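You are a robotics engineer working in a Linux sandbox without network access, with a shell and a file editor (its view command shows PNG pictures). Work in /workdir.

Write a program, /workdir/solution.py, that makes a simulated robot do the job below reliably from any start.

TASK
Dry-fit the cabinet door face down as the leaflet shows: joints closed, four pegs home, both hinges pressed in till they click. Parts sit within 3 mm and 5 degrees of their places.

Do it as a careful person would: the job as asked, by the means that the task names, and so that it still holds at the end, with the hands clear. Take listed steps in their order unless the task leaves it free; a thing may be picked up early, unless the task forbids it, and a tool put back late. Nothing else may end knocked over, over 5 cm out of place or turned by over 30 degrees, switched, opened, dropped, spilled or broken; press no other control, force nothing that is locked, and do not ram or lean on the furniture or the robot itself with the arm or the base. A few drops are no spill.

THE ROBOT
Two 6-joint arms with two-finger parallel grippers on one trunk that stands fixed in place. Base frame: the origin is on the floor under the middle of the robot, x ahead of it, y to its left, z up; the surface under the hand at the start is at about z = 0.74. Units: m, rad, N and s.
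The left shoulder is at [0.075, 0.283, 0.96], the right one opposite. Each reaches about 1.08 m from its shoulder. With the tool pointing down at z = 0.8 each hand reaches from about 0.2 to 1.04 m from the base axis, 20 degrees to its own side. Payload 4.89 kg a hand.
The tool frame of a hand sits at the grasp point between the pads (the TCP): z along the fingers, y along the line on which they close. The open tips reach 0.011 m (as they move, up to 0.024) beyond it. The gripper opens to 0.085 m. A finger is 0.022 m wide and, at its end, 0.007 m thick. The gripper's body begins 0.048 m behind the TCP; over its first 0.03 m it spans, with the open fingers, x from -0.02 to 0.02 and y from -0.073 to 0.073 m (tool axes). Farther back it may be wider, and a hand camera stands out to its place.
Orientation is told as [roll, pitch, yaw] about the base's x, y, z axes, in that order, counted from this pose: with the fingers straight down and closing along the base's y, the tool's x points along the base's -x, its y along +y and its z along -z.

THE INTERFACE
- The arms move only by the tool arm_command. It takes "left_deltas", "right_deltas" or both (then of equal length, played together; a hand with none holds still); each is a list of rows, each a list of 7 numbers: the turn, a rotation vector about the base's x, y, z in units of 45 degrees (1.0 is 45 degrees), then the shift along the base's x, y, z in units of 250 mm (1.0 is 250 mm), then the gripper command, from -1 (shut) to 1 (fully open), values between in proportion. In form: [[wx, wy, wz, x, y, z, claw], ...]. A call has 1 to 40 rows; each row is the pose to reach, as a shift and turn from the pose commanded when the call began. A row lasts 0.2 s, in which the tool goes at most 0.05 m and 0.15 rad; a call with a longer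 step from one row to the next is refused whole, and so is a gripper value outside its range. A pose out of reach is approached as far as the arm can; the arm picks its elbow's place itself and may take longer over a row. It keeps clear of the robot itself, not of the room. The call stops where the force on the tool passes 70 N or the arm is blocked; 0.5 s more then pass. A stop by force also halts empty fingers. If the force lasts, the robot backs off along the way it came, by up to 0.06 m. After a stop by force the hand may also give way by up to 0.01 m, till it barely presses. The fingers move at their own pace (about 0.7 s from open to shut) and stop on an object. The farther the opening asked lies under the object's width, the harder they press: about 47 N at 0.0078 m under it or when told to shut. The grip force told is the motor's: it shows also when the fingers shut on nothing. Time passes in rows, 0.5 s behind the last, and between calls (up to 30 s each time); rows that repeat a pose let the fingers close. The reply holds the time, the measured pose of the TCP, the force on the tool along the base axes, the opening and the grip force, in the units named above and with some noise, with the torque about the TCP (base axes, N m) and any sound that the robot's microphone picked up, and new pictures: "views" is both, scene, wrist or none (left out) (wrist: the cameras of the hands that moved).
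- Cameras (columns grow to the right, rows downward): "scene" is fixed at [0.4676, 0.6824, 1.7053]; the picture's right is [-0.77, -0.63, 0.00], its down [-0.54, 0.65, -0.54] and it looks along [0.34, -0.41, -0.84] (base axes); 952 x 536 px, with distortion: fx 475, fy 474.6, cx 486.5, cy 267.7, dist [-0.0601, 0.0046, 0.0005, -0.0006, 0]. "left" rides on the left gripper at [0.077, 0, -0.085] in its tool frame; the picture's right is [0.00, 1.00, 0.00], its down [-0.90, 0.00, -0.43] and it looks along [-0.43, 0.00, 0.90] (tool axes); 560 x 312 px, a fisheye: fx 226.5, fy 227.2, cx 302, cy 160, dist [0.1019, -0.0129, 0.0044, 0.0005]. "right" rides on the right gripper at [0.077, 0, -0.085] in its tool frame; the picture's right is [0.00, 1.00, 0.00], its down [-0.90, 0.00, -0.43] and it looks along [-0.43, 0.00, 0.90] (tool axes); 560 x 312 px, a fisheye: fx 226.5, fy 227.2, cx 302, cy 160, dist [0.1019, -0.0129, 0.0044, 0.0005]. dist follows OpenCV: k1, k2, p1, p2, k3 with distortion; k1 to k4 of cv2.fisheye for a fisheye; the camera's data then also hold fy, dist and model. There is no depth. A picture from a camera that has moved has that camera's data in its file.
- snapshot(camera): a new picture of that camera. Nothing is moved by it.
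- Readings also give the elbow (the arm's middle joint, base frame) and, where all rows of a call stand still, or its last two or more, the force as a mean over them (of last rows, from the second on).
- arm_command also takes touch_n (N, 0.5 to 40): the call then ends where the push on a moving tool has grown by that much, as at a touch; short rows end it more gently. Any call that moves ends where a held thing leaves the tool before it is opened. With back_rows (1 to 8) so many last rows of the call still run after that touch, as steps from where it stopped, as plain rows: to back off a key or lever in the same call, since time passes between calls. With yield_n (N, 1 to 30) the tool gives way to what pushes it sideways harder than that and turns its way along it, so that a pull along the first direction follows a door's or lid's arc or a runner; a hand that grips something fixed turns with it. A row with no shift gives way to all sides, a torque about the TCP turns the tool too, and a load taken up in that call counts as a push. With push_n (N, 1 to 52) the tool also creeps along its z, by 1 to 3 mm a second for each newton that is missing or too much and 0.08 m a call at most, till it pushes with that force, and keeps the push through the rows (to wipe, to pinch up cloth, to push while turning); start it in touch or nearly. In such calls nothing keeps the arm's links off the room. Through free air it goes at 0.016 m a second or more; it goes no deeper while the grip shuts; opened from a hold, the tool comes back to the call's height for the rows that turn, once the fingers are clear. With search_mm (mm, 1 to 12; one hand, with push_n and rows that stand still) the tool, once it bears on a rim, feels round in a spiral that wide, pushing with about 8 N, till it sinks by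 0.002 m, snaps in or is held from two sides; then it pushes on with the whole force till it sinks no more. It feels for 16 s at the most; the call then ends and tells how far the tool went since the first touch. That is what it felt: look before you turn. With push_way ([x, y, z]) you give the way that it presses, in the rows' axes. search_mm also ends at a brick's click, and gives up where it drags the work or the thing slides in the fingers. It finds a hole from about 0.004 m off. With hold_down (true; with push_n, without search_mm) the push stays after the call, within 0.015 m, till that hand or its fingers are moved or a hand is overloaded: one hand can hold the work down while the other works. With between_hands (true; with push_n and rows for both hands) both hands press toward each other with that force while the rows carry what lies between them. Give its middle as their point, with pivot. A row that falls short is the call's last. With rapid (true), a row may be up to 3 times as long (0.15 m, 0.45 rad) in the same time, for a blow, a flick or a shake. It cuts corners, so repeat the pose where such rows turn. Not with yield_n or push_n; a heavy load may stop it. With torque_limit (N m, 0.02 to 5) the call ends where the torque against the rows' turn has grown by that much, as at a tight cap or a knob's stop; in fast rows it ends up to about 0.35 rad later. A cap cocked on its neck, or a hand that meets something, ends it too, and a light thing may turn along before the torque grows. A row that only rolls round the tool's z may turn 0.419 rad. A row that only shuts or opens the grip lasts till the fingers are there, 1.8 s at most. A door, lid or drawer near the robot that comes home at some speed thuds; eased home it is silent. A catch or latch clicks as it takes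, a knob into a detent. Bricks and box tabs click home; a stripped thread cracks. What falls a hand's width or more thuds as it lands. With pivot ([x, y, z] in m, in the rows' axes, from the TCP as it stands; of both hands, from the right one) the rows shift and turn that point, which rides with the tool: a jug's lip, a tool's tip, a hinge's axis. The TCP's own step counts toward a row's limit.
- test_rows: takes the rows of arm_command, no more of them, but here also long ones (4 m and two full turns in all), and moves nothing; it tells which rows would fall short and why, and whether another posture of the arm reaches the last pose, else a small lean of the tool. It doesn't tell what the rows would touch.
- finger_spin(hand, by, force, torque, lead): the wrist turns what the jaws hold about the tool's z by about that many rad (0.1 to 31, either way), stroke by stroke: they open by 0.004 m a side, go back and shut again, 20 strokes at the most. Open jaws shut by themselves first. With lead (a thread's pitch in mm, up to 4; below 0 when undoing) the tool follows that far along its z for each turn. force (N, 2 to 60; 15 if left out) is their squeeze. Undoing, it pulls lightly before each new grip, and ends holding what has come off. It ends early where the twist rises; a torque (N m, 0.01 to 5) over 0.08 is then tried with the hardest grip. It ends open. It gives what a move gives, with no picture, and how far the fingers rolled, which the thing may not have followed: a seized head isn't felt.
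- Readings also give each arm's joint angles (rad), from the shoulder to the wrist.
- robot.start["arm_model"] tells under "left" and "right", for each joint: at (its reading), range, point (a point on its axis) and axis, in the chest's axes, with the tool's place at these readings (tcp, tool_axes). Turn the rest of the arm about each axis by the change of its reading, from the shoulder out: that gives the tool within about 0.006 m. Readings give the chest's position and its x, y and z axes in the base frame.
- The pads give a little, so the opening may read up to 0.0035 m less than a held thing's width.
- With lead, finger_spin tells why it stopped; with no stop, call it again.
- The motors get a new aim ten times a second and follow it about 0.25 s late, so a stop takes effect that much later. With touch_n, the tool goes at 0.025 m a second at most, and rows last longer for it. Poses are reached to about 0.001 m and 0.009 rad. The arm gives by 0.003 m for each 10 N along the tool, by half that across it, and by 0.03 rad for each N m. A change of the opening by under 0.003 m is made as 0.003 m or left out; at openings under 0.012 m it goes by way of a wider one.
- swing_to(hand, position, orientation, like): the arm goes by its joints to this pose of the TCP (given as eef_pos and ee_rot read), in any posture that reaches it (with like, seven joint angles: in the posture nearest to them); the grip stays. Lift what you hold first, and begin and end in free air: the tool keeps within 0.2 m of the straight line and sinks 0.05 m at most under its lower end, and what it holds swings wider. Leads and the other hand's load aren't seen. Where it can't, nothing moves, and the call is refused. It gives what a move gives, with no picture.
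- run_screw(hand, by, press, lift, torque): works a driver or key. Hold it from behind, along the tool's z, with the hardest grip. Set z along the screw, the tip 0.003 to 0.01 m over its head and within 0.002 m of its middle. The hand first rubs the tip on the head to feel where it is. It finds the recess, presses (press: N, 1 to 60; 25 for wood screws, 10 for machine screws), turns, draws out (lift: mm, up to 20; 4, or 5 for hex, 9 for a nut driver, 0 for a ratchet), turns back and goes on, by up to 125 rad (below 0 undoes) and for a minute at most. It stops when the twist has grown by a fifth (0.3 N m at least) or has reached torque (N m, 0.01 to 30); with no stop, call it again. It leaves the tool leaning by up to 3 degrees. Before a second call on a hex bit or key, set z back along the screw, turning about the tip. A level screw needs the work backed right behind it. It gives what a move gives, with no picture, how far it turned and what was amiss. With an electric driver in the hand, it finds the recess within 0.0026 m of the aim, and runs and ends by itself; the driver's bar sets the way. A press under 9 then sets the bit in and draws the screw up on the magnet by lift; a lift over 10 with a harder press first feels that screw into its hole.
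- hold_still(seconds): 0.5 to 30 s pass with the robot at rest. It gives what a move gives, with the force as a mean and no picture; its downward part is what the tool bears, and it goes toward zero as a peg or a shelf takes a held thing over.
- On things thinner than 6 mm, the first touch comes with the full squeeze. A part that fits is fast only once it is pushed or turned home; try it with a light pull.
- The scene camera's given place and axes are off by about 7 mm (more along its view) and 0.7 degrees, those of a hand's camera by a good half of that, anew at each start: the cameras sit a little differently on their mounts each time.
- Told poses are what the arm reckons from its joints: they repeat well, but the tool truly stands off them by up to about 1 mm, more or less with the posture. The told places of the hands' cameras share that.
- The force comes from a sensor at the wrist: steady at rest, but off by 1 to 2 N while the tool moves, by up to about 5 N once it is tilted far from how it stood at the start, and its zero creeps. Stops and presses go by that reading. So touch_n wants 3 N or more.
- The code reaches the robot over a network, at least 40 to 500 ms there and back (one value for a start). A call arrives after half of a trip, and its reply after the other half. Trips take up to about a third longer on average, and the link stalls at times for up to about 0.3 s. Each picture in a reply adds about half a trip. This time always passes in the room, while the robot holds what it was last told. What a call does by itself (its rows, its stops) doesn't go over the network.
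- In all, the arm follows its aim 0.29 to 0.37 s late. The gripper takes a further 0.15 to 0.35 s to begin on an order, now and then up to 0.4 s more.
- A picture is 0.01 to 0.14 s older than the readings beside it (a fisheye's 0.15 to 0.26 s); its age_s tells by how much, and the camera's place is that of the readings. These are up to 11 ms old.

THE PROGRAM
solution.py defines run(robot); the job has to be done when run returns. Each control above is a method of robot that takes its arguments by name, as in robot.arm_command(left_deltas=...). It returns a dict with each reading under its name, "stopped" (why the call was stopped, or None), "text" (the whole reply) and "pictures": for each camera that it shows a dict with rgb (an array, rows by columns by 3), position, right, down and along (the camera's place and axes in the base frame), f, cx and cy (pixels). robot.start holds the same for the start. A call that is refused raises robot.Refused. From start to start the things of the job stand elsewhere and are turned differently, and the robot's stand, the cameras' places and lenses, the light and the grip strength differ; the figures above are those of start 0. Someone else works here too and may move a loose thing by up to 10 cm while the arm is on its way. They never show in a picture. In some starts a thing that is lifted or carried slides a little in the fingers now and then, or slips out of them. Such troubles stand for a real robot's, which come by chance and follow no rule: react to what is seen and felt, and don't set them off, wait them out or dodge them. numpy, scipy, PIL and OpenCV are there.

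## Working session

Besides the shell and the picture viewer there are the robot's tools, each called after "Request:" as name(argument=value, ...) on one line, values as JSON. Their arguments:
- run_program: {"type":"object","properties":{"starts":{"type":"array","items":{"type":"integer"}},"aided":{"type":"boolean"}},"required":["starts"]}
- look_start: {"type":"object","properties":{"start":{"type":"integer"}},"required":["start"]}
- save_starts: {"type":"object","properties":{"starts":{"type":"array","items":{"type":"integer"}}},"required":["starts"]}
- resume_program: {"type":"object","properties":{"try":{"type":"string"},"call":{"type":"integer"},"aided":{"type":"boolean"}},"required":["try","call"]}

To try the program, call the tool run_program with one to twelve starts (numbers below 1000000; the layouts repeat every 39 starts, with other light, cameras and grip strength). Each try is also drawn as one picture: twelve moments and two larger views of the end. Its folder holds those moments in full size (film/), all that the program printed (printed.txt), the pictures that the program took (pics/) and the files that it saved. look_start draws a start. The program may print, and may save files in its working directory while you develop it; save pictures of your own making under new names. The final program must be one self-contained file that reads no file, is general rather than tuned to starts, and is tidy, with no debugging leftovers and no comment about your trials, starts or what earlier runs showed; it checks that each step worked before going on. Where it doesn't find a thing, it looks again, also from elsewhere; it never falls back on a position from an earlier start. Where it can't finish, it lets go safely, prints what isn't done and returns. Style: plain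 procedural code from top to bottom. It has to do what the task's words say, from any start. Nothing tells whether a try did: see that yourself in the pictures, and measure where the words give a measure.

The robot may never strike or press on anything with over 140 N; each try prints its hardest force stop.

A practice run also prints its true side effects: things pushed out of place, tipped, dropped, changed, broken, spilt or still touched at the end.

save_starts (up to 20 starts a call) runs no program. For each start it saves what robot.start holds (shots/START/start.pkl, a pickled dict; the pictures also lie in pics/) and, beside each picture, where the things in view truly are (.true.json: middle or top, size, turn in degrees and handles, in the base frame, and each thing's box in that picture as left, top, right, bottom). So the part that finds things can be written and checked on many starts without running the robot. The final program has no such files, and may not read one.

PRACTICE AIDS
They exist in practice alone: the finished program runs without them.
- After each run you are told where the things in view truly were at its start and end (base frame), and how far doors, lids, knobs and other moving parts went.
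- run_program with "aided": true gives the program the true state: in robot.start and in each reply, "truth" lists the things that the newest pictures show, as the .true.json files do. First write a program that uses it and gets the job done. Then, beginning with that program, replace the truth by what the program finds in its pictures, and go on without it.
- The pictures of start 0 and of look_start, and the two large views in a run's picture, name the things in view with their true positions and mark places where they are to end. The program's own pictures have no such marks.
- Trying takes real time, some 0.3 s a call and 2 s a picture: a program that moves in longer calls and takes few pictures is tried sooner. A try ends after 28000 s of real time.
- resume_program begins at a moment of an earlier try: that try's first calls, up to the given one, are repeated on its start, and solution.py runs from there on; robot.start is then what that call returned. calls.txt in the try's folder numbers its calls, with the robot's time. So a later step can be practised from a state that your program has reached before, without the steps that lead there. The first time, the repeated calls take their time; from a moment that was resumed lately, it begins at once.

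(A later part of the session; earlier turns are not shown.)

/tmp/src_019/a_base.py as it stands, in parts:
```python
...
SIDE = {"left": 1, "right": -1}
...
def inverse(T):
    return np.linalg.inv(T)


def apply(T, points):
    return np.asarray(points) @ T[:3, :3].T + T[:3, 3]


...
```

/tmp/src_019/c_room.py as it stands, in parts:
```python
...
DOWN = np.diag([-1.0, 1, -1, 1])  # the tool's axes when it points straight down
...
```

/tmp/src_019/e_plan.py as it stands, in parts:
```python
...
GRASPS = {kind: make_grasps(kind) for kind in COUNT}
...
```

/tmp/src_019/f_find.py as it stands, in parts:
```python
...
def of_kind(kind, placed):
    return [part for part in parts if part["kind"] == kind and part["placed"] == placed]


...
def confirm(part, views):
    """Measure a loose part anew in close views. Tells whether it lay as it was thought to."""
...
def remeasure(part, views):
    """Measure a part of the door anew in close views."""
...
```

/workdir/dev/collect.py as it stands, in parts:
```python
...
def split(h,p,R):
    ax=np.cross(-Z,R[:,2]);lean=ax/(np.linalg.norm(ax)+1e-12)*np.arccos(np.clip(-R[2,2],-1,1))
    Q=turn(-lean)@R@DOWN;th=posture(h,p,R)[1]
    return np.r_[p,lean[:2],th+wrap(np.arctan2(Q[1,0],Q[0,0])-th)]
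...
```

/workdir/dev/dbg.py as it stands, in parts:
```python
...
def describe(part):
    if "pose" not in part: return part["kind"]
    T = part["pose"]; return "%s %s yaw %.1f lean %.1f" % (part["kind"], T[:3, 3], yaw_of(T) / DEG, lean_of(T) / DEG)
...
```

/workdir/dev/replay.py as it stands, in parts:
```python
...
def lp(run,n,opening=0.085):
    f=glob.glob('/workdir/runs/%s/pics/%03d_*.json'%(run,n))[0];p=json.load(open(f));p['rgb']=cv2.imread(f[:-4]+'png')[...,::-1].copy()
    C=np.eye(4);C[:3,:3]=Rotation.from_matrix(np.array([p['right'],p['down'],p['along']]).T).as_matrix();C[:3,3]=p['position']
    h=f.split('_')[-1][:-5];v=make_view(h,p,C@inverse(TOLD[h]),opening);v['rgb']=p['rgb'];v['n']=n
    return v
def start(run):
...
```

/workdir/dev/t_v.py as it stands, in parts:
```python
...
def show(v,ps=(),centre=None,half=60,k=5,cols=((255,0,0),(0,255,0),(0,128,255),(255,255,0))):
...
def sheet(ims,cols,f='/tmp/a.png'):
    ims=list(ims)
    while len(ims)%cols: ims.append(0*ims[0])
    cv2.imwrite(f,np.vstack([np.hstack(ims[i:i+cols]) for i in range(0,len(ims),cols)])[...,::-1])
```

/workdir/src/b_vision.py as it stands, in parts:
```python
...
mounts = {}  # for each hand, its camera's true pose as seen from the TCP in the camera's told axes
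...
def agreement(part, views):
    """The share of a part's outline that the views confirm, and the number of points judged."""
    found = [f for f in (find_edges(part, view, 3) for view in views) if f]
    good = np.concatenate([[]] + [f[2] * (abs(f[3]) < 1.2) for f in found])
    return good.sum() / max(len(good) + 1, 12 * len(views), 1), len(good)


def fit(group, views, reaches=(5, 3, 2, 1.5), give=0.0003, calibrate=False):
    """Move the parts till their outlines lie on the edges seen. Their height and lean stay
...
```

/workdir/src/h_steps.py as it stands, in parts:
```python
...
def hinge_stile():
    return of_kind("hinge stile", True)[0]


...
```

```bash
cd /workdir; cat dev/replay.py | head -60; ls runs/023_start5019/pics | sed -n 1,8p; awk '$2>880 && $2<1260' runs/023_start5019/calls.txt | awk '{printf "%s:%s:%s ", $1,$2,substr($4,1,4)}'; echo; cat runs/023_start5019/pics/$(ls runs/023_start5019/pics | sed -n 5p)
```

```text
"""Views from the pics/ of a run of the final build."""
exec(open('/workdir/dev/t_v.py').read())
import json,re
TOLD={}
def _mount(run):
    d=pickle.load(open('/workdir/shots/%s/start.pkl'%run.split('start')[1],'rb'));readings.update(d)
    for h in SIDE:
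        p=d['pictures'][h]
        C=np.eye(4);C[:3,:3]=Rotation.from_matrix(np.array([p['right'],p['down'],p['along']]).T).as_matrix();C[:3,3]=p['position']
        TOLD[h]=inverse(tool(h))@C
def pnums(run): return sorted(n for n in (int(os.path.basename(f).split('_')[0]) for f in glob.glob('/workdir/runs/%s/pics/*.json'%run)) if n)
def lp(run,n,opening=0.085):
    f=glob.glob('/workdir/runs/%s/pics/%03d_*.json'%(run,n))[0];p=json.load(open(f));p['rgb']=cv2.imread(f[:-4]+'png')[...,::-1].copy()
    C=np.eye(4);C[:3,:3]=Rotation.from_matrix(np.array([p['right'],p['down'],p['along']]).T).as_matrix();C[:3,3]=p['position']
    h=f.split('_')[-1][:-5];v=make_view(h,p,C@inverse(TOLD[h]),opening);v['rgb']=p['rgb'];v['n']=n
    return v
def start(run):
    global overview,view_of
    _mount(run);ns=pnums(run);mounts.clear();parts.clear()
    state.update(left=0.085,right=0.085,working='right',held=None,holder=[],missed=[],overviews=1,sounds='')
    it=iter(ns[12:22])
    overview=lambda:[lp(run,n) for n in ns[:12]]
    view_of=lambda *a,**k:lp(run,next(it))
    find_door()
000_left.json
000_left.png
000_right.json
000_right.png
000_scene.json
000_scene.png
004_left.json
004_left.png
439:887.2:arm_ 440:891.4:arm_ 441:891.6:snap 442:893.9:arm_ 443:894.1:snap 444:896.5:arm_ 445:896.7:snap 446:899.5:arm_ 447:901.8:arm_ 448:904.2:arm_ 449:907.6:arm_ 450:909.2:arm_ 451:911.3:arm_ 452:912.7:arm_ 453:912.9:snap 454:916.1:arm_ 455:916.3:snap 456:918.6:arm_ 457:918.8:snap 458:921.8:arm_ 459:924.2:arm_ 460:925.7:arm_ 461:929.2:arm_ 462:930.9:arm_ 463:933.5:arm_ 464:933.7:snap 465:936.0:arm_ 466:936.2:snap 467:938.6:arm_ 468:938.8:snap 469:944.5:arm_ 470:949.5:arm_ 471:949.7:snap 472:951.9:arm_ 473:952.1:snap 474:955.1:arm_ 475:955.3:snap 476:958.0:arm_ 477:958.2:snap 478:960.2:arm_ 479:960.4:snap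 480:962.2:arm_ 481:964.5:arm_ 482:966.3:arm_ 483:967.7:arm_ 484:970.4:arm_ 485:970.6:snap 486:972.4:arm_ 487:976.8:arm_ 488:978.2:arm_ 489:979.7:arm_ 490:981.1:arm_ 491:982.4:arm_ 492:983.4:arm_ 493:985.0:arm_ 494:986.4:arm_ 495:991.8:arm_ 496:992.0:snap 497:994.6:arm_ 498:994.8:snap 499:996.8:arm_ 500:997.0:snap 501:998.7:arm_ 502:1000.9:arm_ 503:1002.5:arm_ 504:1004.0:arm_ 505:1006.7:arm_ 506:1009.3:arm_ 507:1011.0:arm_ 508:1012.4:arm_ 509:1016.9:arm_ 510:1021.0:arm_ 511:1021.2:snap 512:1023.2:arm_ 513:1023.4:snap 514:1026.7:arm_ 515:1026.9:snap 516:1029.4:arm_ 517:1029.6:snap 518:1031.4:arm_ 519:1031.6:snap 520:1033.4:arm_ 521:1035.6:arm_ 522:1037.4:arm_ 523:1038.8:arm_ 524:1042.2:arm_ 525:1042.4:snap 526:1044.1:arm_ 527:1045.2:arm_ 528:1046.2:arm_ 529:1047.2:arm_ 530:1050.0:arm_ 531:1051.5:arm_ 532:1052.9:arm_ 533:1054.3:arm_ 534:1055.7:arm_ 535:1056.9:arm_ 536:1058.2:arm_ 537:1059.2:arm_ 538:1060.8:arm_ 539:1062.2:arm_ 540:1067.4:arm_ 541:1072.5:arm_ 542:1072.7:snap 543:1075.1:arm_ 544:1075.3:snap 545:1079.9:arm_ 546:1080.1:snap 547:1082.7:arm_ 548:1082.9:snap 549:1085.0:arm_ 550:1085.2:snap 551:1086.9:arm_ 552:1089.1:arm_ 553:1090.9:arm_ 554:1092.4:arm_ 555:1096.1:arm_ 556:1096.3:snap 557:1098.1:arm_ 558:1099.1:arm_ 559:1100.1:arm_ 560:1101.2:arm_ 561:1104.4:arm_ 562:1105.8:arm_ 563:1107.2:arm_ 564:1108.7:arm_ 565:1110.1:arm_ 566:1111.3:arm_ 567:1112.5:arm_ 568:1113.6:arm_ 569:1115.2:arm_ 570:1116.6:arm_ 571:1120.3:arm_ 572:1121.7:arm_ 573:1126.7:arm_ 574:1128.7:arm_ 575:1128.9:snap 576:1131.5:arm_ 577:1131.7:snap 578:1134.2:arm_ 579:1134.5:snap 580:1136.6:arm_ 581:1136.8:snap 582:1139.3:arm_ 583:1139.5:snap 584:1142.0:arm_ 585:1142.2:snap 586:1144.9:arm_ 587:1148.3:arm_ 588:1148.5:snap 589:1150.8:arm_ 590:1151.0:snap 591:1153.4:arm_ 592:1153.5:snap 593:1155.7:arm_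 594:1155.9:snap 595:1158.2:arm_ 596:1158.4:snap 597:1160.7:arm_ 598:1160.9:snap 599:1184.9:arm_ 600:1189.1:arm_ 601:1189.3:snap 602:1191.6:arm_ 603:1191.8:snap 604:1194.1:arm_ 605:1194.3:snap 606:1197.8:arm_ 607:1199.3:arm_ 608:1203.3:arm_ 609:1203.5:snap 610:1206.0:arm_ 611:1206.2:snap 612:1208.8:arm_ 613:1209.0:snap 614:1211.1:arm_ 615:1211.3:snap 616:1213.8:arm_ 617:1214.1:snap 618:1216.6:arm_ 619:1216.8:snap 620:1219.7:arm_ 621:1223.4:arm_ 622:1223.6:snap 623:1225.9:arm_ 624:1226.1:snap 625:1228.5:arm_ 626:1228.7:snap 627:1230.8:arm_ 628:1231.0:snap 629:1233.3:arm_ 630:1233.5:snap 631:1235.8:arm_ 632:1236.0:snap 
{"position": [0.331, 0.8626, 1.3961], "right": [-0.8293, -0.5588, 0.0], "down": [-0.3234, 0.48, -0.8155], "along": [0.4557, -0.6763, -0.5788], "f": 591.8, "cx": 486.5, "cy": 267.7, "fy": 591.2, "dist": [-0.0601, 0.0046, 0.0005, -0.0006, 0], "model": "radial", "age_s": 0.081}
```

```bash
cd /workdir; python3 - <<'E'
import cv2,glob,numpy as np,os
fs=[f for f in sorted(glob.glob('runs/023_start5019/pics/*.png')) if 460<int(os.path.basename(f).split('_')[0])<572]
print([os.path.basename(f) for f in fs])
ims=[]
for f in fs:
    im=cv2.imread(f)
    if im.shape[0]!=312: continue
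    im=cv2.resize(im,(373,208));cv2.putText(im,os.path.basename(f)[:-4],(5,20),0,0.6,(0,255,255),2);ims.append(im)
while len(ims)%4: ims.append(ims[0]*0)
cv2.imwrite('/tmp/m.png',np.vstack([np.hstack(ims[i:i+4]) for i in range(0,len(ims),4)]))
E
```

```text
['462_left.png', '464_left.png', '466_left.png', '468_left.png', '470_left.png', '473_left.png', '476_right.png', '478_right.png', '480_right.png', '482_right.png', '484_right.png', '486_right.png', '490_left.png', '492_left.png', '494_left.png', '502_left.png', '504_left.png', '506_left.png', '513_left.png', '516_left.png', '518_left.png', '521_right.png', '523_right.png', '525_right.png', '527_right.png', '529_right.png', '535_right.png', '547_right.png', '549_right.png', '551_right.png', '562_left.png', '564_left.png', '566_left.png', '568_left.png', '570_left.png']
```

View /tmp/m.png

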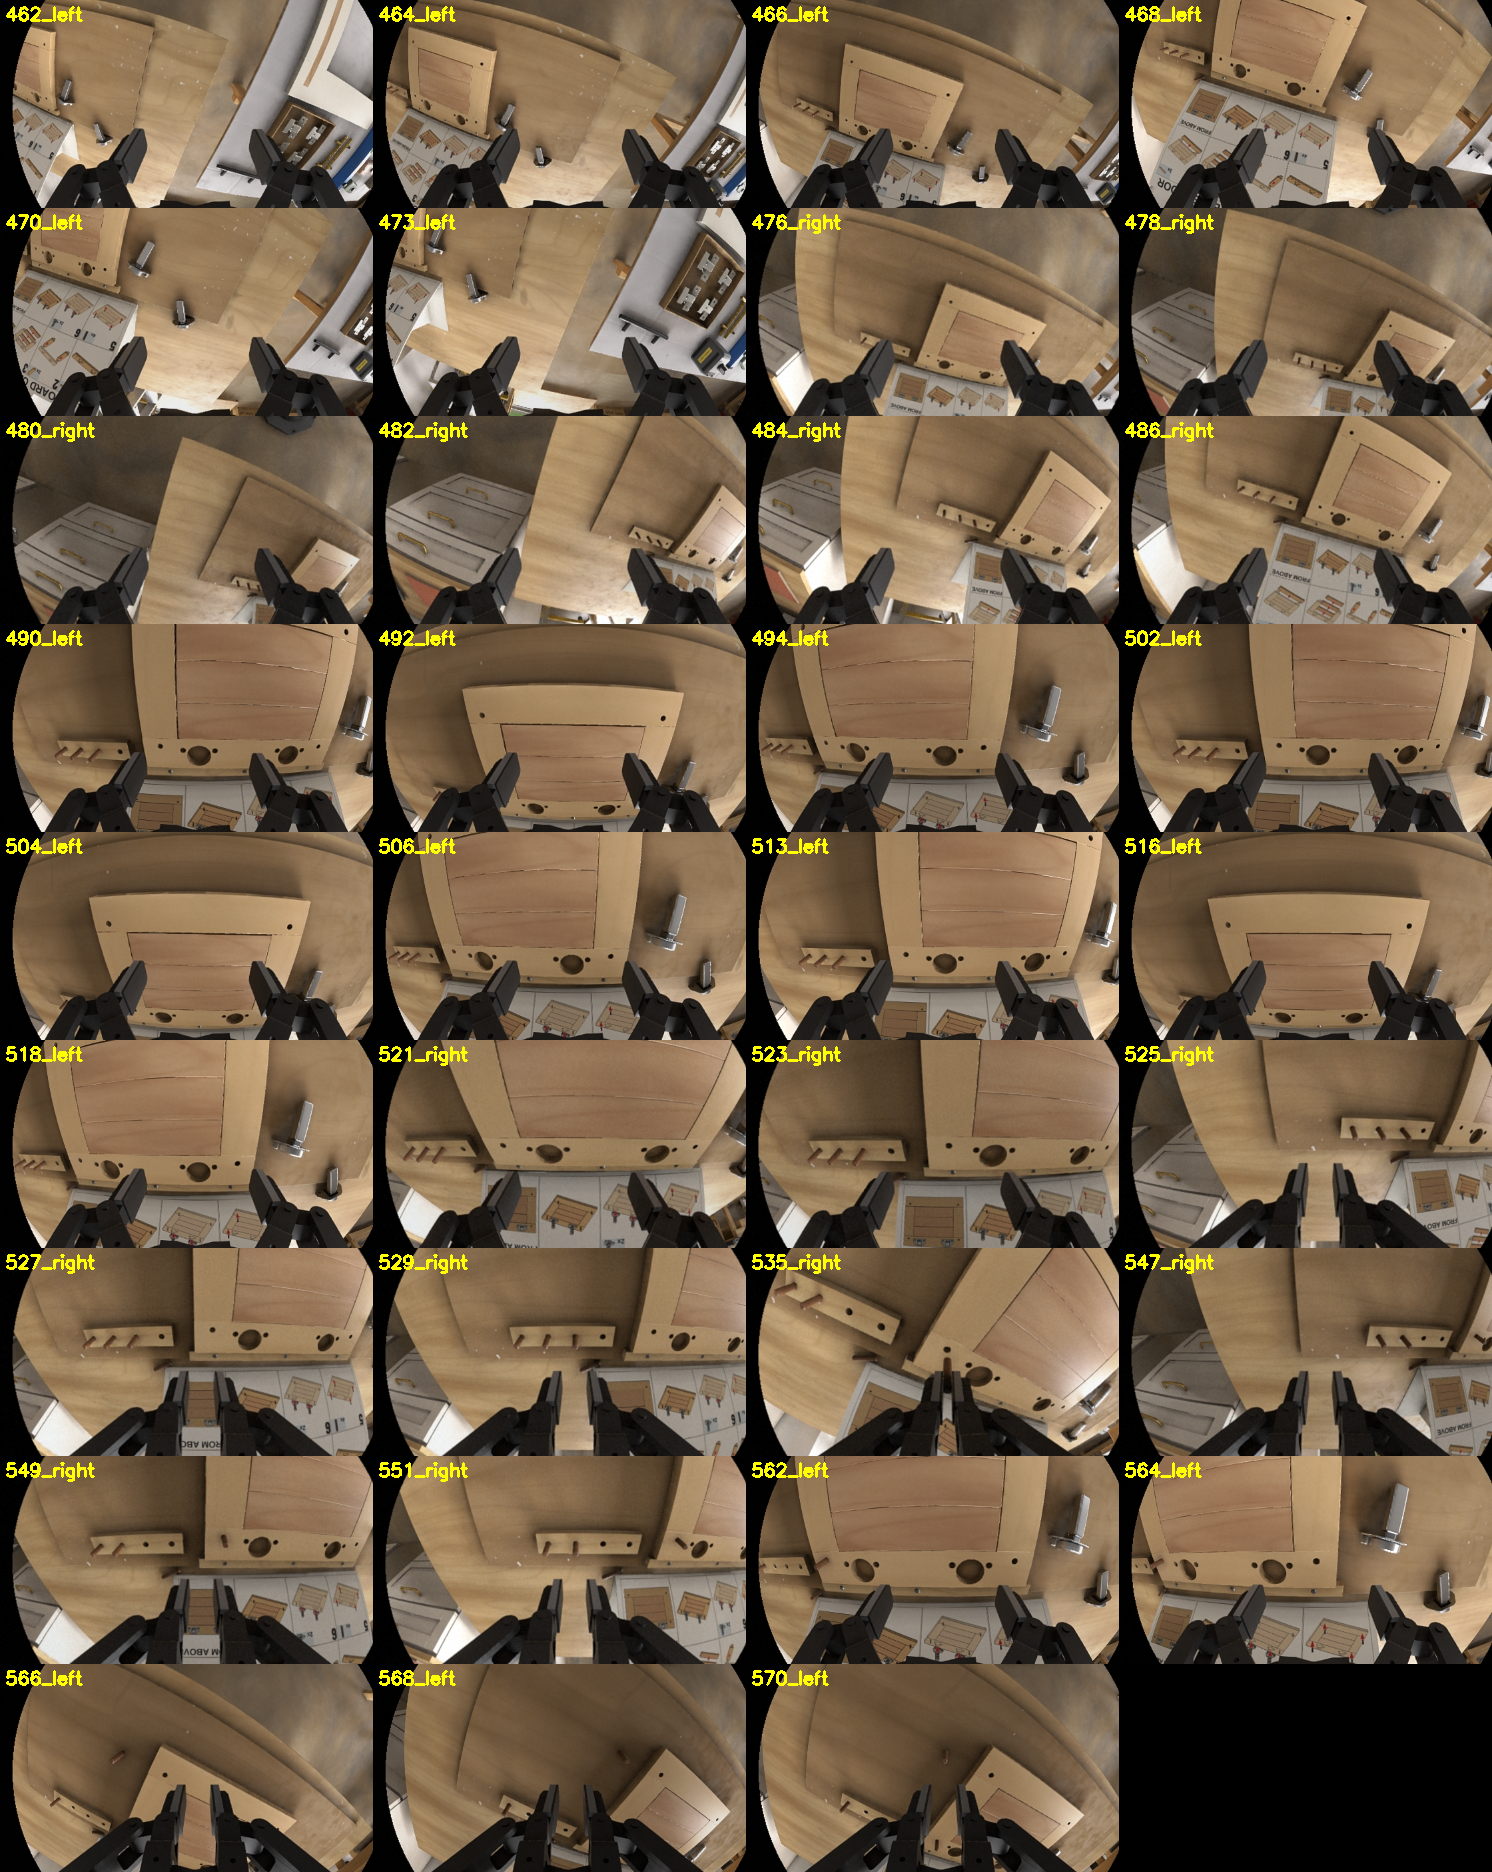

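```bash
cd /workdir; python3 - <<'E'
import cv2,glob,numpy as np,os
fs=[f for f in sorted(glob.glob('runs/023_start5019/pics/*.png')) if 330<int(os.path.basename(f).split('_')[0])<462]
print([os.path.basename(f) for f in fs])
ims=[]
for f in fs[-8:]:
    im=cv2.imread(f)
    if im.shape[0]!=312: continue
    cv2.putText(im,os.path.basename(f)[:-4],(5,20),0,0.6,(0,255,255),2);ims.append(im)
while len(ims)%2: ims.append(ims[0]*0)
cv2.imwrite('/tmp/m.png',np.vstack([np.hstack(ims[i:i+2]) for i in range(0,len(ims),2)]))
E
sed -n 270,400p runs/023_start5019/calls.txt | awk '{printf "%s:%s:%s ", $1,$2,substr($4,1,4)}'
```

```text
['331_left.png', '334_right.png', '336_right.png', '338_right.png', '340_right.png', '342_right.png', '350_right.png', '359_right.png']
270:582.4:arm_ 271:584.7:arm_ 272:586.1:arm_ 273:590.4:arm_ 274:592.9:arm_ 275:595.8:arm_ 276:599.0:arm_ 277:600.6:arm_ 278:602.7:arm_ 279:602.9:snap 280:605.0:arm_ 281:605.2:snap 282:607.6:arm_ 283:607.8:snap 284:609.8:arm_ 285:610.0:snap 286:612.4:arm_ 287:612.6:snap 288:615.0:arm_ 289:615.2:snap 290:621.2:arm_ 291:626.2:arm_ 292:626.4:snap 293:628.5:arm_ 294:628.7:snap 295:631.5:arm_ 296:631.7:snap 297:634.2:arm_ 298:634.4:snap 299:636.2:arm_ 300:636.4:snap 301:638.5:arm_ 302:639.7:arm_ 303:642.1:arm_ 304:644.0:arm_ 305:645.4:arm_ 306:648.0:arm_ 307:648.2:snap 308:649.9:arm_ 309:651.0:arm_ 310:652.0:arm_ 311:653.0:arm_ 312:656.9:arm_ 313:658.4:arm_ 314:659.6:arm_ 315:662.0:arm_ 316:662.2:snap 317:664.2:arm_ 318:665.3:arm_ 319:666.3:arm_ 320:667.3:arm_ 321:670.2:arm_ 322:671.7:arm_ 323:672.9:arm_ 324:674.1:arm_ 325:675.3:arm_ 326:677.8:arm_ 327:679.6:arm_ 328:680.6:arm_ 329:681.6:arm_ 330:682.7:arm_ 331:685.5:arm_ 332:687.0:arm_ 333:688.2:arm_ 334:690.6:arm_ 335:692.4:arm_ 336:693.5:arm_ 337:694.5:arm_ 338:695.5:arm_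 339:698.6:arm_ 340:700.1:arm_ 341:701.3:arm_ 342:702.5:arm_ 343:703.8:arm_ 344:706.2:arm_ 345:708.0:arm_ 346:710.9:arm_ 347:712.3:arm_ 348:713.6:arm_ 349:714.8:arm_ 350:717.5:arm_ 351:719.3:arm_ 352:720.4:arm_ 353:721.4:arm_ 354:722.4:arm_ 355:726.5:arm_ 356:727.9:arm_ 357:729.2:arm_ 358:731.6:arm_ 359:733.4:arm_ 360:734.5:arm_ 361:735.5:arm_ 362:736.5:arm_ 363:739.5:arm_ 364:741.0:arm_ 365:742.2:arm_ 366:744.5:arm_ 367:746.3:arm_ 368:747.3:arm_ 369:748.4:arm_ 370:749.4:arm_ 371:752.4:arm_ 372:753.8:arm_ 373:755.0:arm_ 374:757.3:arm_ 375:759.1:arm_ 376:762.2:arm_ 377:763.6:arm_ 378:764.9:arm_ 379:766.1:arm_ 380:768.5:arm_ 381:770.3:arm_ 382:771.4:arm_ 383:772.4:arm_ 384:773.4:arm_ 385:776.9:arm_ 386:778.3:arm_ 387:779.5:arm_ 388:780.7:arm_ 389:783.1:arm_ 390:785.0:arm_ 391:786.0:arm_ 392:787.1:arm_ 393:788.1:arm_ 394:791.7:arm_ 395:793.1:arm_ 396:794.4:arm_ 397:795.6:arm_ 398:798.2:arm_ 399:800.0:arm_ 400:801.0:arm_ 
```

View /tmp/m.png

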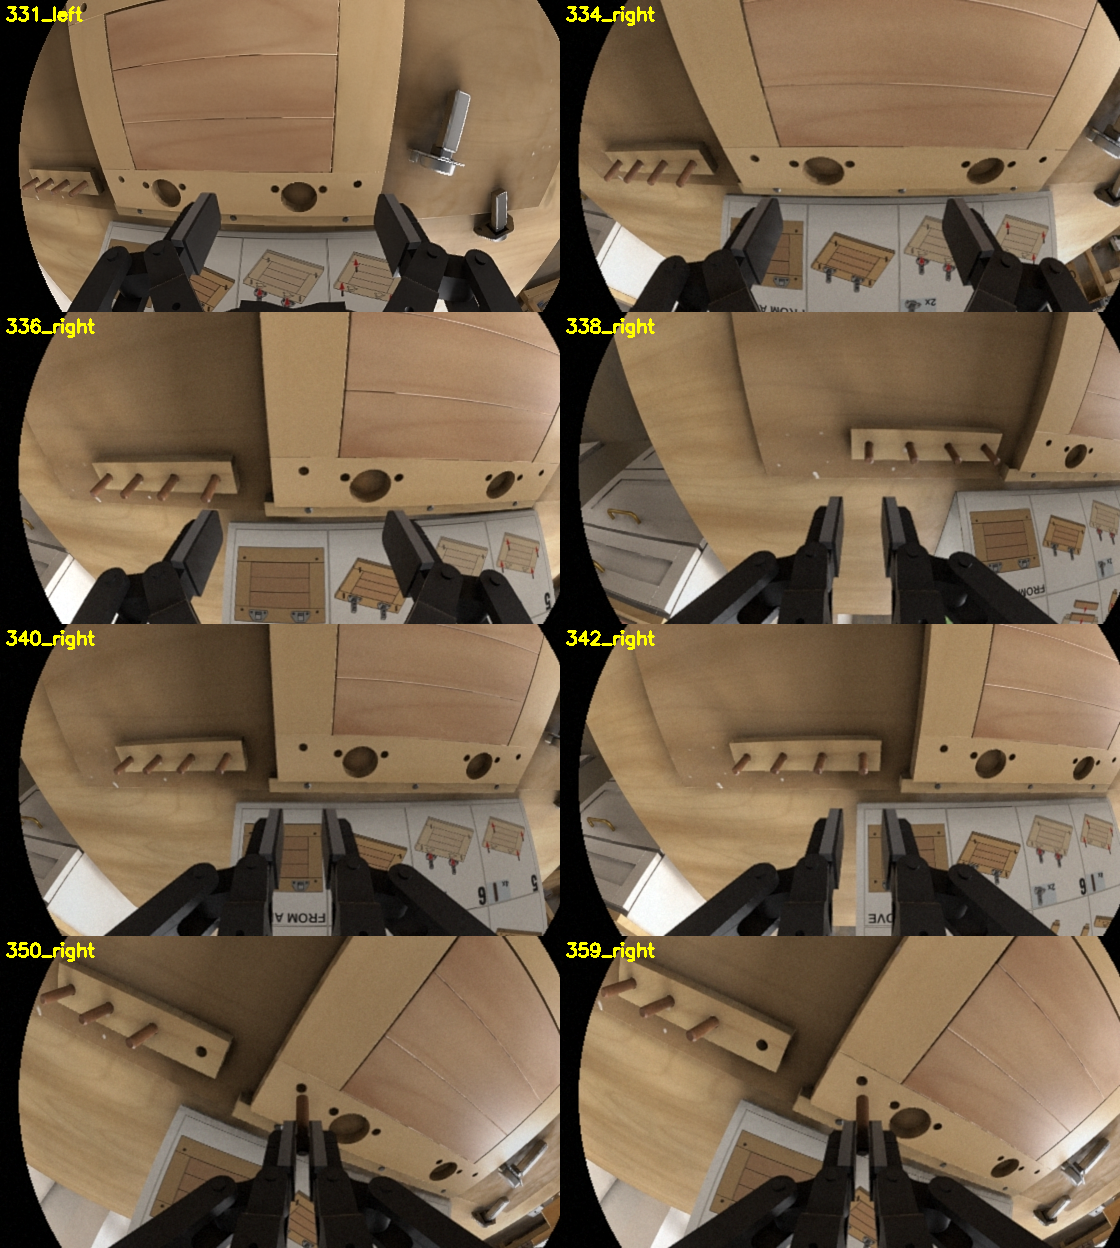

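Request:
save_starts(starts=[5019,5012])

```text
shots/5019: start.pkl, pics/000_scene.true.json, pics/000_right.true.json, pics/000_left.true.json
shots/5012: start.pkl, pics/000_scene.true.json, pics/000_right.true.json, pics/000_left.true.json
```

```bash
cd /workdir; cat dev/t_v.py; cat dev/dbg.py; cat runs/023_start5019/pics/350_right.json; echo; cat runs/023_start5019/pics/359_right.json; grep -n DBG src/*.py | cut -c1-190
```

```text
import sys,glob,pickle,os
import numpy as np,cv2
for f in sorted(glob.glob('/workdir/src/[a-z]_*.py')): exec(compile(open(f).read(),f,'exec'))
np.set_printoptions(precision=4,suppress=True,linewidth=200)
def log(*a): print(*a)
def describe(part):
    if "pose" not in part: return part["kind"]
    T = part["pose"]; return "%s %s yaw %.1f lean %.1f" % (part["kind"], T[:3, 3], yaw_of(T) / DEG, lean_of(T) / DEG)
def offset_mm(a, b):
    return "%s %.2fdeg" % (((b[:3, 3] - a[:3, 3]) * 1000).round(1), turn_vector(b[:3, :3] @ a[:3, :3].T)[2] / DEG)
def lv(run,n,keep=False):
    """load a debug view; sets parts, mounts, state"""
    d=pickle.load(open(glob.glob('/workdir/runs/%s/v%04d.pkl'%(run,n))[0],'rb'))
    pic=d['pic'];pic['rgb']=cv2.imdecode(pic['rgb'],1);readings.update(d['rd'])
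    if not keep:
        mounts.update(d['mounts']);parts[:]=d['parts'];state['place']=d['place'];state.update(d.get('state',{}))
    v=make_view(d['h'],pic,tool(d['h']),readings[d['h']+'_width']);v['rgb']=pic['rgb'];v['n']=n
    return v
def nums(run): return sorted(int(f[-8:-4]) for f in glob.glob('/workdir/runs/%s/v*.pkl'%run))
def show(v,ps=(),centre=None,half=60,k=5,cols=((255,0,0),(0,255,0),(0,128,255),(255,255,0))):
    im=v['rgb']
    if centre is None: x0=y0=0;k=k if k!=5 else 2;crop=im
    else:
        c=project(v,np.array(centre)[None])[0];x0=int(np.clip(c[0]-half,0,im.shape[1]-2*half));y0=int(np.clip(c[1]-half,0,im.shape[0]-2*half));crop=im[y0:y0+2*half,x0:x0+2*half]
    out=cv2.resize(crop,None,fx=k,fy=k,interpolation=cv2.INTER_CUBIC)
    for i,p in enumerate(ps):
        q=outline(p,v)[0]
        if len(q):
            for u in project(v,q): cv2.circle(out,(int((u[0]-x0+.5)*k),int((u[1]-y0+.5)*k)),1,cols[i%len(cols)],-1)
    cv2.putText(out,str(v['n']),(4,14),0,.5,(255,255,0),1)
    return out
def sheet(ims,cols,f='/tmp/a.png'):
    ims=list(ims)
    while len(ims)%cols: ims.append(0*ims[0])
    cv2.imwrite(f,np.vstack([np.hstack(ims[i:i+cols]) for i in range(0,len(ims),cols)])[...,::-1])


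# DEBUG HELPERS
import pickle, time, base64
np.set_printoptions(precision=4, suppress=True, linewidth=200)
CALLS = [0]
TRACE = open("trace.txt", "w")
def log(*a):
    s = " ".join(str(x) for x in a).replace("np.float64", "")
    TRACE.write("## [%d %.0fs] %s\n" % (CALLS[0], readings.get("clock", 0), s)); TRACE.flush()
def trace(hand, reply, n, options):
    CALLS[0] += 1
    TRACE.write("%d %.1f %s n=%d %s e=%s p=%s r=%s F=%s w=%.4f %s %s\n" % (CALLS[0], reply["clock"], hand[0], n, options or "", ((tool(hand) - aims[hand])[:3, 3] * 1000).round(1), reply[hand + "_eef_pos"], reply[hand + "_ee_rot"], reply[hand + "_contact_force"], reply[hand + "_width"], (reply["stopped"] or "").replace("the force on the tool changed by as much as was asked; the commanded pose is now the measured one", "touch")[:130], reply.get("heard", ""))); TRACE.flush()
    if reply.get("heard"): log("HEARD", reply["heard"])
    if reply["stopped"] and "as much as was asked" not in reply["stopped"]: log("STOPPED", reply["stopped"])
def keep(hand, shot):
    CALLS[0] += 1
    pic = dict(shot); pic["rgb"] = cv2.imencode(".png", shot["rgb"], [cv2.IMWRITE_PNG_COMPRESSION, 1])[1]
    pickle.dump(dict(pic=pic, h=hand, rd={k: v for k, v in readings.items() if k.startswith(hand)}, mounts=dict(mounts), parts=parts, place=state.get("place"), state={k: v for k, v in state.items() if k != "robot"}), open("v%04d.pkl" % CALLS[0], "wb"))
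def describe(part):
    if "pose" not in part: return part["kind"]
    T = part["pose"]; return "%s %s yaw %.1f lean %.1f" % (part["kind"], T[:3, 3], yaw_of(T) / DEG, lean_of(T) / DEG)
def describe_tool(T):
    return "%s %s" % (T[:3, 3].round(3), Rotation.from_matrix((T @ DOWN)[:3, :3]).as_euler("xyz", degrees=True).round())
def offset_mm(a, b):
    return "%s %.2fdeg" % (((b[:3, 3] - a[:3, 3]) * 1000).round(1), turn_vector(b[:3, :3] @ a[:3, :3].T)[2] / DEG)
def checkpoint(kind):
    log("==== step", kind, "cpu", round(time.process_time()))
    pickle.dump(dict(parts=parts, mounts=mounts, state={k: v for k, v in state.items() if k != "robot"}, aims=aims, calls=CALLS[0]), open("ck%04d.pkl" % CALLS[0], "wb"))
def restore():
    if RESUME:
        d = pickle.loads(base64.b64decode(RESUME)); parts[:] = d["parts"]; mounts.update(d["mounts"]); state.update(d["state"]); CALLS[0] = d["calls"]; aims.update(d["aims"])
class Slippery:
    """lets go of what is carried now and then"""
    def __init__(s, robot, rate):
        s.r, s.rate, s.start, s.Refused, s.left = robot, rate, robot.start, robot.Refused, 4
        s.rng = np.random.default_rng(int(robot.start["pictures"]["left"]["rgb"].sum()) % 100000)
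    def snapshot(s, **k): return s.r.snapshot(**k)
    def arm_command(s, **k):
        h = "left" if "left_deltas" in k else "right"; rows = [list(r) for r in k[h + "_deltas"]]; part = state["held"]
        if not part or part["kind"] in WOOD or not s.left or state[h] > 0 or "touch_n" in k or force(h)[2] > 3 or s.rng.random() > 1 - (1 - s.rate) ** len(rows): return s.r.arm_command(**k)
        s.left -= 1; at = int(s.rng.integers(len(rows))); rows = rows[:at + 3]
        for r in rows[at:]: r[6] = 2 * (readings[h + "_width"] + 0.007) / 0.085 - 1
        reply = dict(s.r.arm_command(**{h + "_deltas": rows})); reply["stopped"] = "injected: the held thing left the tool"; log("INJECT", part["kind"], at, len(rows))
        return reply
def slippery(robot): return Slippery(robot, SLIP) if SLIP else robot
{"position": [0.8061, -0.0417, 0.9083], "right": [-0.5021, 0.8648, 0.0033], "down": [0.7086, 0.4093, 0.5747], "along": [0.4958, 0.2909, -0.8183], "f": 226.5, "cx": 302.0, "cy": 160.0, "fy": 227.2, "dist": [0.1019, -0.0129, 0.0044, 0.0005], "model": "fisheye", "age_s": 0.22}
{"position": [0.8087, -0.0399, 0.9083], "right": [-0.5019, 0.865, -0.0048], "down": [0.7019, 0.4106, 0.5821], "along": [0.5054, 0.2888, -0.8132], "f": 226.5, "cx": 302.0, "cy": 160.0, "fy": 227.2, "dist": [0.1019, -0.0129, 0.0044, 0.0005], "model": "fisheye", "age_s": 0.227}src/d_motion.py:46:        trace(hand, reply, len(rows), options)  # DBG
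src/d_motion.py:70:        log("line up", (off * 1000).round(1), (twist * 1000).round())  # DBG
src/d_motion.py:137:    if cost > 0.7: log("awkward travel", hand, start[:3, 3], goal[:3, 3], round(cost, 2))  # DBG
src/d_motion.py:143:    keep(hand, shot)  # DBG
src/f_find.py:75:        log("calibrated", hand, stile["pose"][:3, 3], agreement(stile, own), (inverse(told) @ mounts[hand])[:3, 3])  # DBG
src/f_find.py:81:    log("leaflet", offset_mm(state["place"], state["leaflet"]))  # DBG
src/f_find.py:125:        log("candidates", kind, [round(part["score"], 2) for part in found[:7]])  # DBG
src/f_find.py:132:                    log("found", round(part["score"], 2), describe(part))  # DBG
src/f_find.py:149:            log("displacement", kind, round(agreement(thing, near)[0], 2), offset_mm(pose, thing["pose"]), np.array([x, y, swing]))  # DBG
src/f_find.py:154:    else: log("displacement", kind, "not found")  # DBG
src/f_find.py:200:    log("confirm", kind, round(found["score"], 2), describe(found), "moved", offset_mm(before, found.get("pose", before)))  # DBG
src/f_find.py:205:    if kind == "rail": log("groove", groove_evidence(part, views))  # DBG
src/f_find.py:218:        log("remeasure", part["kind"], round(share, 2), count, "moved", offset_mm(before, part["pose"]))  # DBG
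src/g_handle.py:32:    log("take", describe(part), hand, "cost", round(leg["cost"], 1), "tool", describe_tool(leg["from"] @ leg["grasp"]), "->", describe_tool(leg["to"] @ leg["grasp"]), leg[
src/g_handle.py:64:    if part["kind"] not in WOOD: picture(hand)  # DBG
src/h_steps.py:70:    log("rail ends apart", round(apart * 1000, 1), [(apply(inverse(door()), free_end(r)) * 1000).round(1) for r in rails])  # DBG
src/h_steps.py:119:        log("slid", part["kind"], sideways, up, "in by", round((entry - ahead(hand, goal)) * 1000, 1), "F", force(hand))  # DBG
src/h_steps.py:127:            log("slid on, left", round(ahead(hand, goal) * 1000, 1), "F", force(hand))  # DBG
src/h_steps.py:150:    log("pushed", part["kind"], "left", offset_mm(goal, tool(hand)), "F", force(hand))  # DBG
src/h_steps.py:168:        log("gap", part["kind"], (gaps[:, :2].T * 1000).round(1).tolist(), "door", offset_mm(state["place"], door()))  # DBG
src/h_steps.py:256:        log("door off", (offs[..., :2].T * 1000).round(1).tolist())  # DBG
src/h_steps.py:303:    log("in hand", part["kind"], round(share, 2), count, (by @ tool(hand)[:3, :3] * 1000).round(1))  # DBG
src/h_steps.py:327:        log("entered", part["kind"], x, y, round((depth - height_over(hand, goal)) * 1000, 1), "F", force(hand))  # DBG
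src/h_steps.py:352:        log("press", tool(hand)[:3, 3], "F", force(hand), state["sounds"])  # DBG
src/h_steps.py:368:    log(part["kind"], "at", offset_mm(goal, tool(hand)), part["home"])  # DBG
src/h_steps.py:370:    picture(hand)  # DBG
src/z_run.py:13:        checkpoint(kind)  # DBG
src/z_run.py:23:    robot = slippery(robot)  # DBG
src/z_run.py:28:    restore()  # DBG
src/z_run.py:30:    steps = steps[state.get("step", 0):]  # DBG
src/z_run.py:33:        state["step"] = 8 - len(steps) + (len(steps) > 1 and steps[0] == "door" and steps[1] == "hinge")  # DBG
src/z_run.py:45:            log("TROUBLE", trouble, "" if isinstance(trouble, Trouble) else __import__("traceback").format_exc())  # DBG
src/z_run.py:50:            if len(setbacks) > MAX_TROUBLES: setbacks += [99] * 9  # DBG
```

```bash
cd /workdir; export OMP_NUM_THREADS=1 OPENBLAS_NUM_THREADS=1; cat > /tmp/r19.py <<'E'
exec(open('/workdir/dev/replay.py').read())
run='023_start5019'
start(run)
print('mount',[(h,mounts[h][:3,3]) for h in SIDE])
st=hinge_stile()
vs=[lp(run,n) for n in (334,336)]
remeasure(st,vs);print(describe(st))
print('hole',apply(st['pose'],[-0.013,-0.125,0]))
ims=[show(v,[st],apply(st['pose'],[-0.013,-0.125,0]),30,8) for v in vs]
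vs=[lp(run,n,0.021) for n in (338,340,342)]
pegs=sorted(of_kind('peg',False),key=lambda p:-p['pose'][1,3]);peg=pegs[0];print(describe(peg))
confirm(peg,vs);print(describe(peg))
ims+=[show(v,[peg],peg['pose'][:3,3],30,8) for v in vs]
for n in (350,359):
    v=lp(run,n,0.007);T=v['tool'];print(n,T[:3,3],Rotation.from_matrix((T@DOWN)[:3,:3]).as_euler('xyz',degrees=True))
    g=GRASPS['peg'][0][1]
    pose=T@inverse(g)
    seen=dict(kind='peg',placed=False,pose=pose,sunk=0)
    fit([seen],[v],(6,3,2,1.5),give=1e-5);print(agreement(seen,[v]),describe(seen),'nominal',pose[:3,3],(seen['pose']-pose)[:3,3]@T[:3,:3])
    ims.append(show(v,[seen,st],seen['pose'][:3,3],30,8))
sheet(ims,4)
E
python3 /tmp/r19.py
```

```text
calibrated right [0.8993 0.1296 0.768 ] (np.float64(0.9370509865637214), 1564) [0.0006 0.0003 0.0059]
calibrated left [0.8992 0.1296 0.768 ] (np.float64(0.9543433052219513), 1673) [0.002  0.0032 0.0013]
leaflet [-0.  4.  0.] 0.00deg
displacement fence 0.84 [-0.2 -0.1 -0. ] 0.05deg [0. 0. 0.]
displacement hinge stile 0.96 [-0.1  0.1 -0. ] -0.05deg [0. 0. 0.]
candidates plain stile [np.float64(1.0), np.float64(1.0), np.float64(0.53), np.float64(0.38)]
found 1.0 plain stile [ 0.742  -0.3007  0.768 ] yaw 102.8 lean 0.0
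candidates rail [np.float64(0.97), np.float64(0.96), np.float64(0.34), np.float64(0.33), np.float64(0.33)]
found 0.97 rail [ 0.6379 -0.0033  0.768 ] yaw 30.9 lean 0.0
found 0.96 rail [ 0.7351 -0.17    0.768 ] yaw -90.0 lean 0.0
candidates plank [np.float64(1.0), np.float64(1.0), np.float64(0.97), np.float64(0.67), np.float64(0.57), np.float64(0.57)]
found 1.0 plank [0.6621 0.2673 0.761 ] yaw 42.8 lean 0.0
found 1.0 plank [0.7468 0.5171 0.761 ] yaw 96.2 lean 0.0
found 0.97 plank [0.7002 0.4202 0.761 ] yaw 96.0 lean 0.0
candidates hinge [np.float64(0.99), np.float64(0.98), np.float64(0.51), np.float64(0.42), np.float64(0.38), np.float64(0.32), np.float64(0.25)]
found 0.99 hinge [0.9458 0.4658 0.7566] yaw 24.1 lean 96.4
found 0.98 hinge [0.8354 0.3415 0.761 ] yaw -13.7 lean 104.0
candidates peg [np.float64(0.79), np.float64(0.76), np.float64(0.75), np.float64(0.67), np.float64(0.46), np.float64(0.36), np.float64(0.35)]
found 0.79 peg [ 0.8998 -0.1506  0.769 ] yaw -0.1 lean 0.0
found 0.76 peg [ 0.8997 -0.1105  0.769 ] yaw -0.3 lean 0.0
found 0.75 peg [ 0.8999 -0.1904  0.769 ] yaw -0.2 lean 0.0
found 0.67 peg [ 0.8997 -0.0706  0.769 ] yaw -0.2 lean 0.0
mount [('left', array([ 0.0024, -0.0297, -0.1088])), ('right', array([ 0.0003, -0.0319, -0.1032]))]
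remeasure hinge stile 0.9 324 moved [ 0.2  0.7 -0. ] -0.02deg
hinge stile [0.8994 0.1303 0.768 ] yaw 0.0 lean 0.0
hole [0.8865 0.0053 0.768 ]
peg [ 0.8997 -0.0706  0.769 ] yaw -0.2 lean 0.0
confirm peg 0.75 peg [ 0.9004 -0.0706  0.7694] yaw -2.6 lean 11.0 moved [0.7 0.  0.4] -2.39deg
peg [ 0.9004 -0.0706  0.7694] yaw -2.6 lean 11.0
350 [0.8828 0.0034 0.8375] [ 0.1025 -9.6973 30.0626]
(np.float64(0.8333333333333334), 10) peg [0.883  0.0033 0.8064] yaw 30.1 lean 0.3 nominal [0.885  0.0047 0.8064] [ 0.0023 -0.0002 -0.0004]
359 [0.8863 0.005  0.8383] [ -0.3657 -10.2097  30.1309]
(np.float64(0.8333333333333334), 10) peg [0.8869 0.005  0.8073] yaw 30.1 lean 0.4 nominal [0.8888 0.0062 0.8073] [ 0.0022 -0.0002 -0.0004]
```

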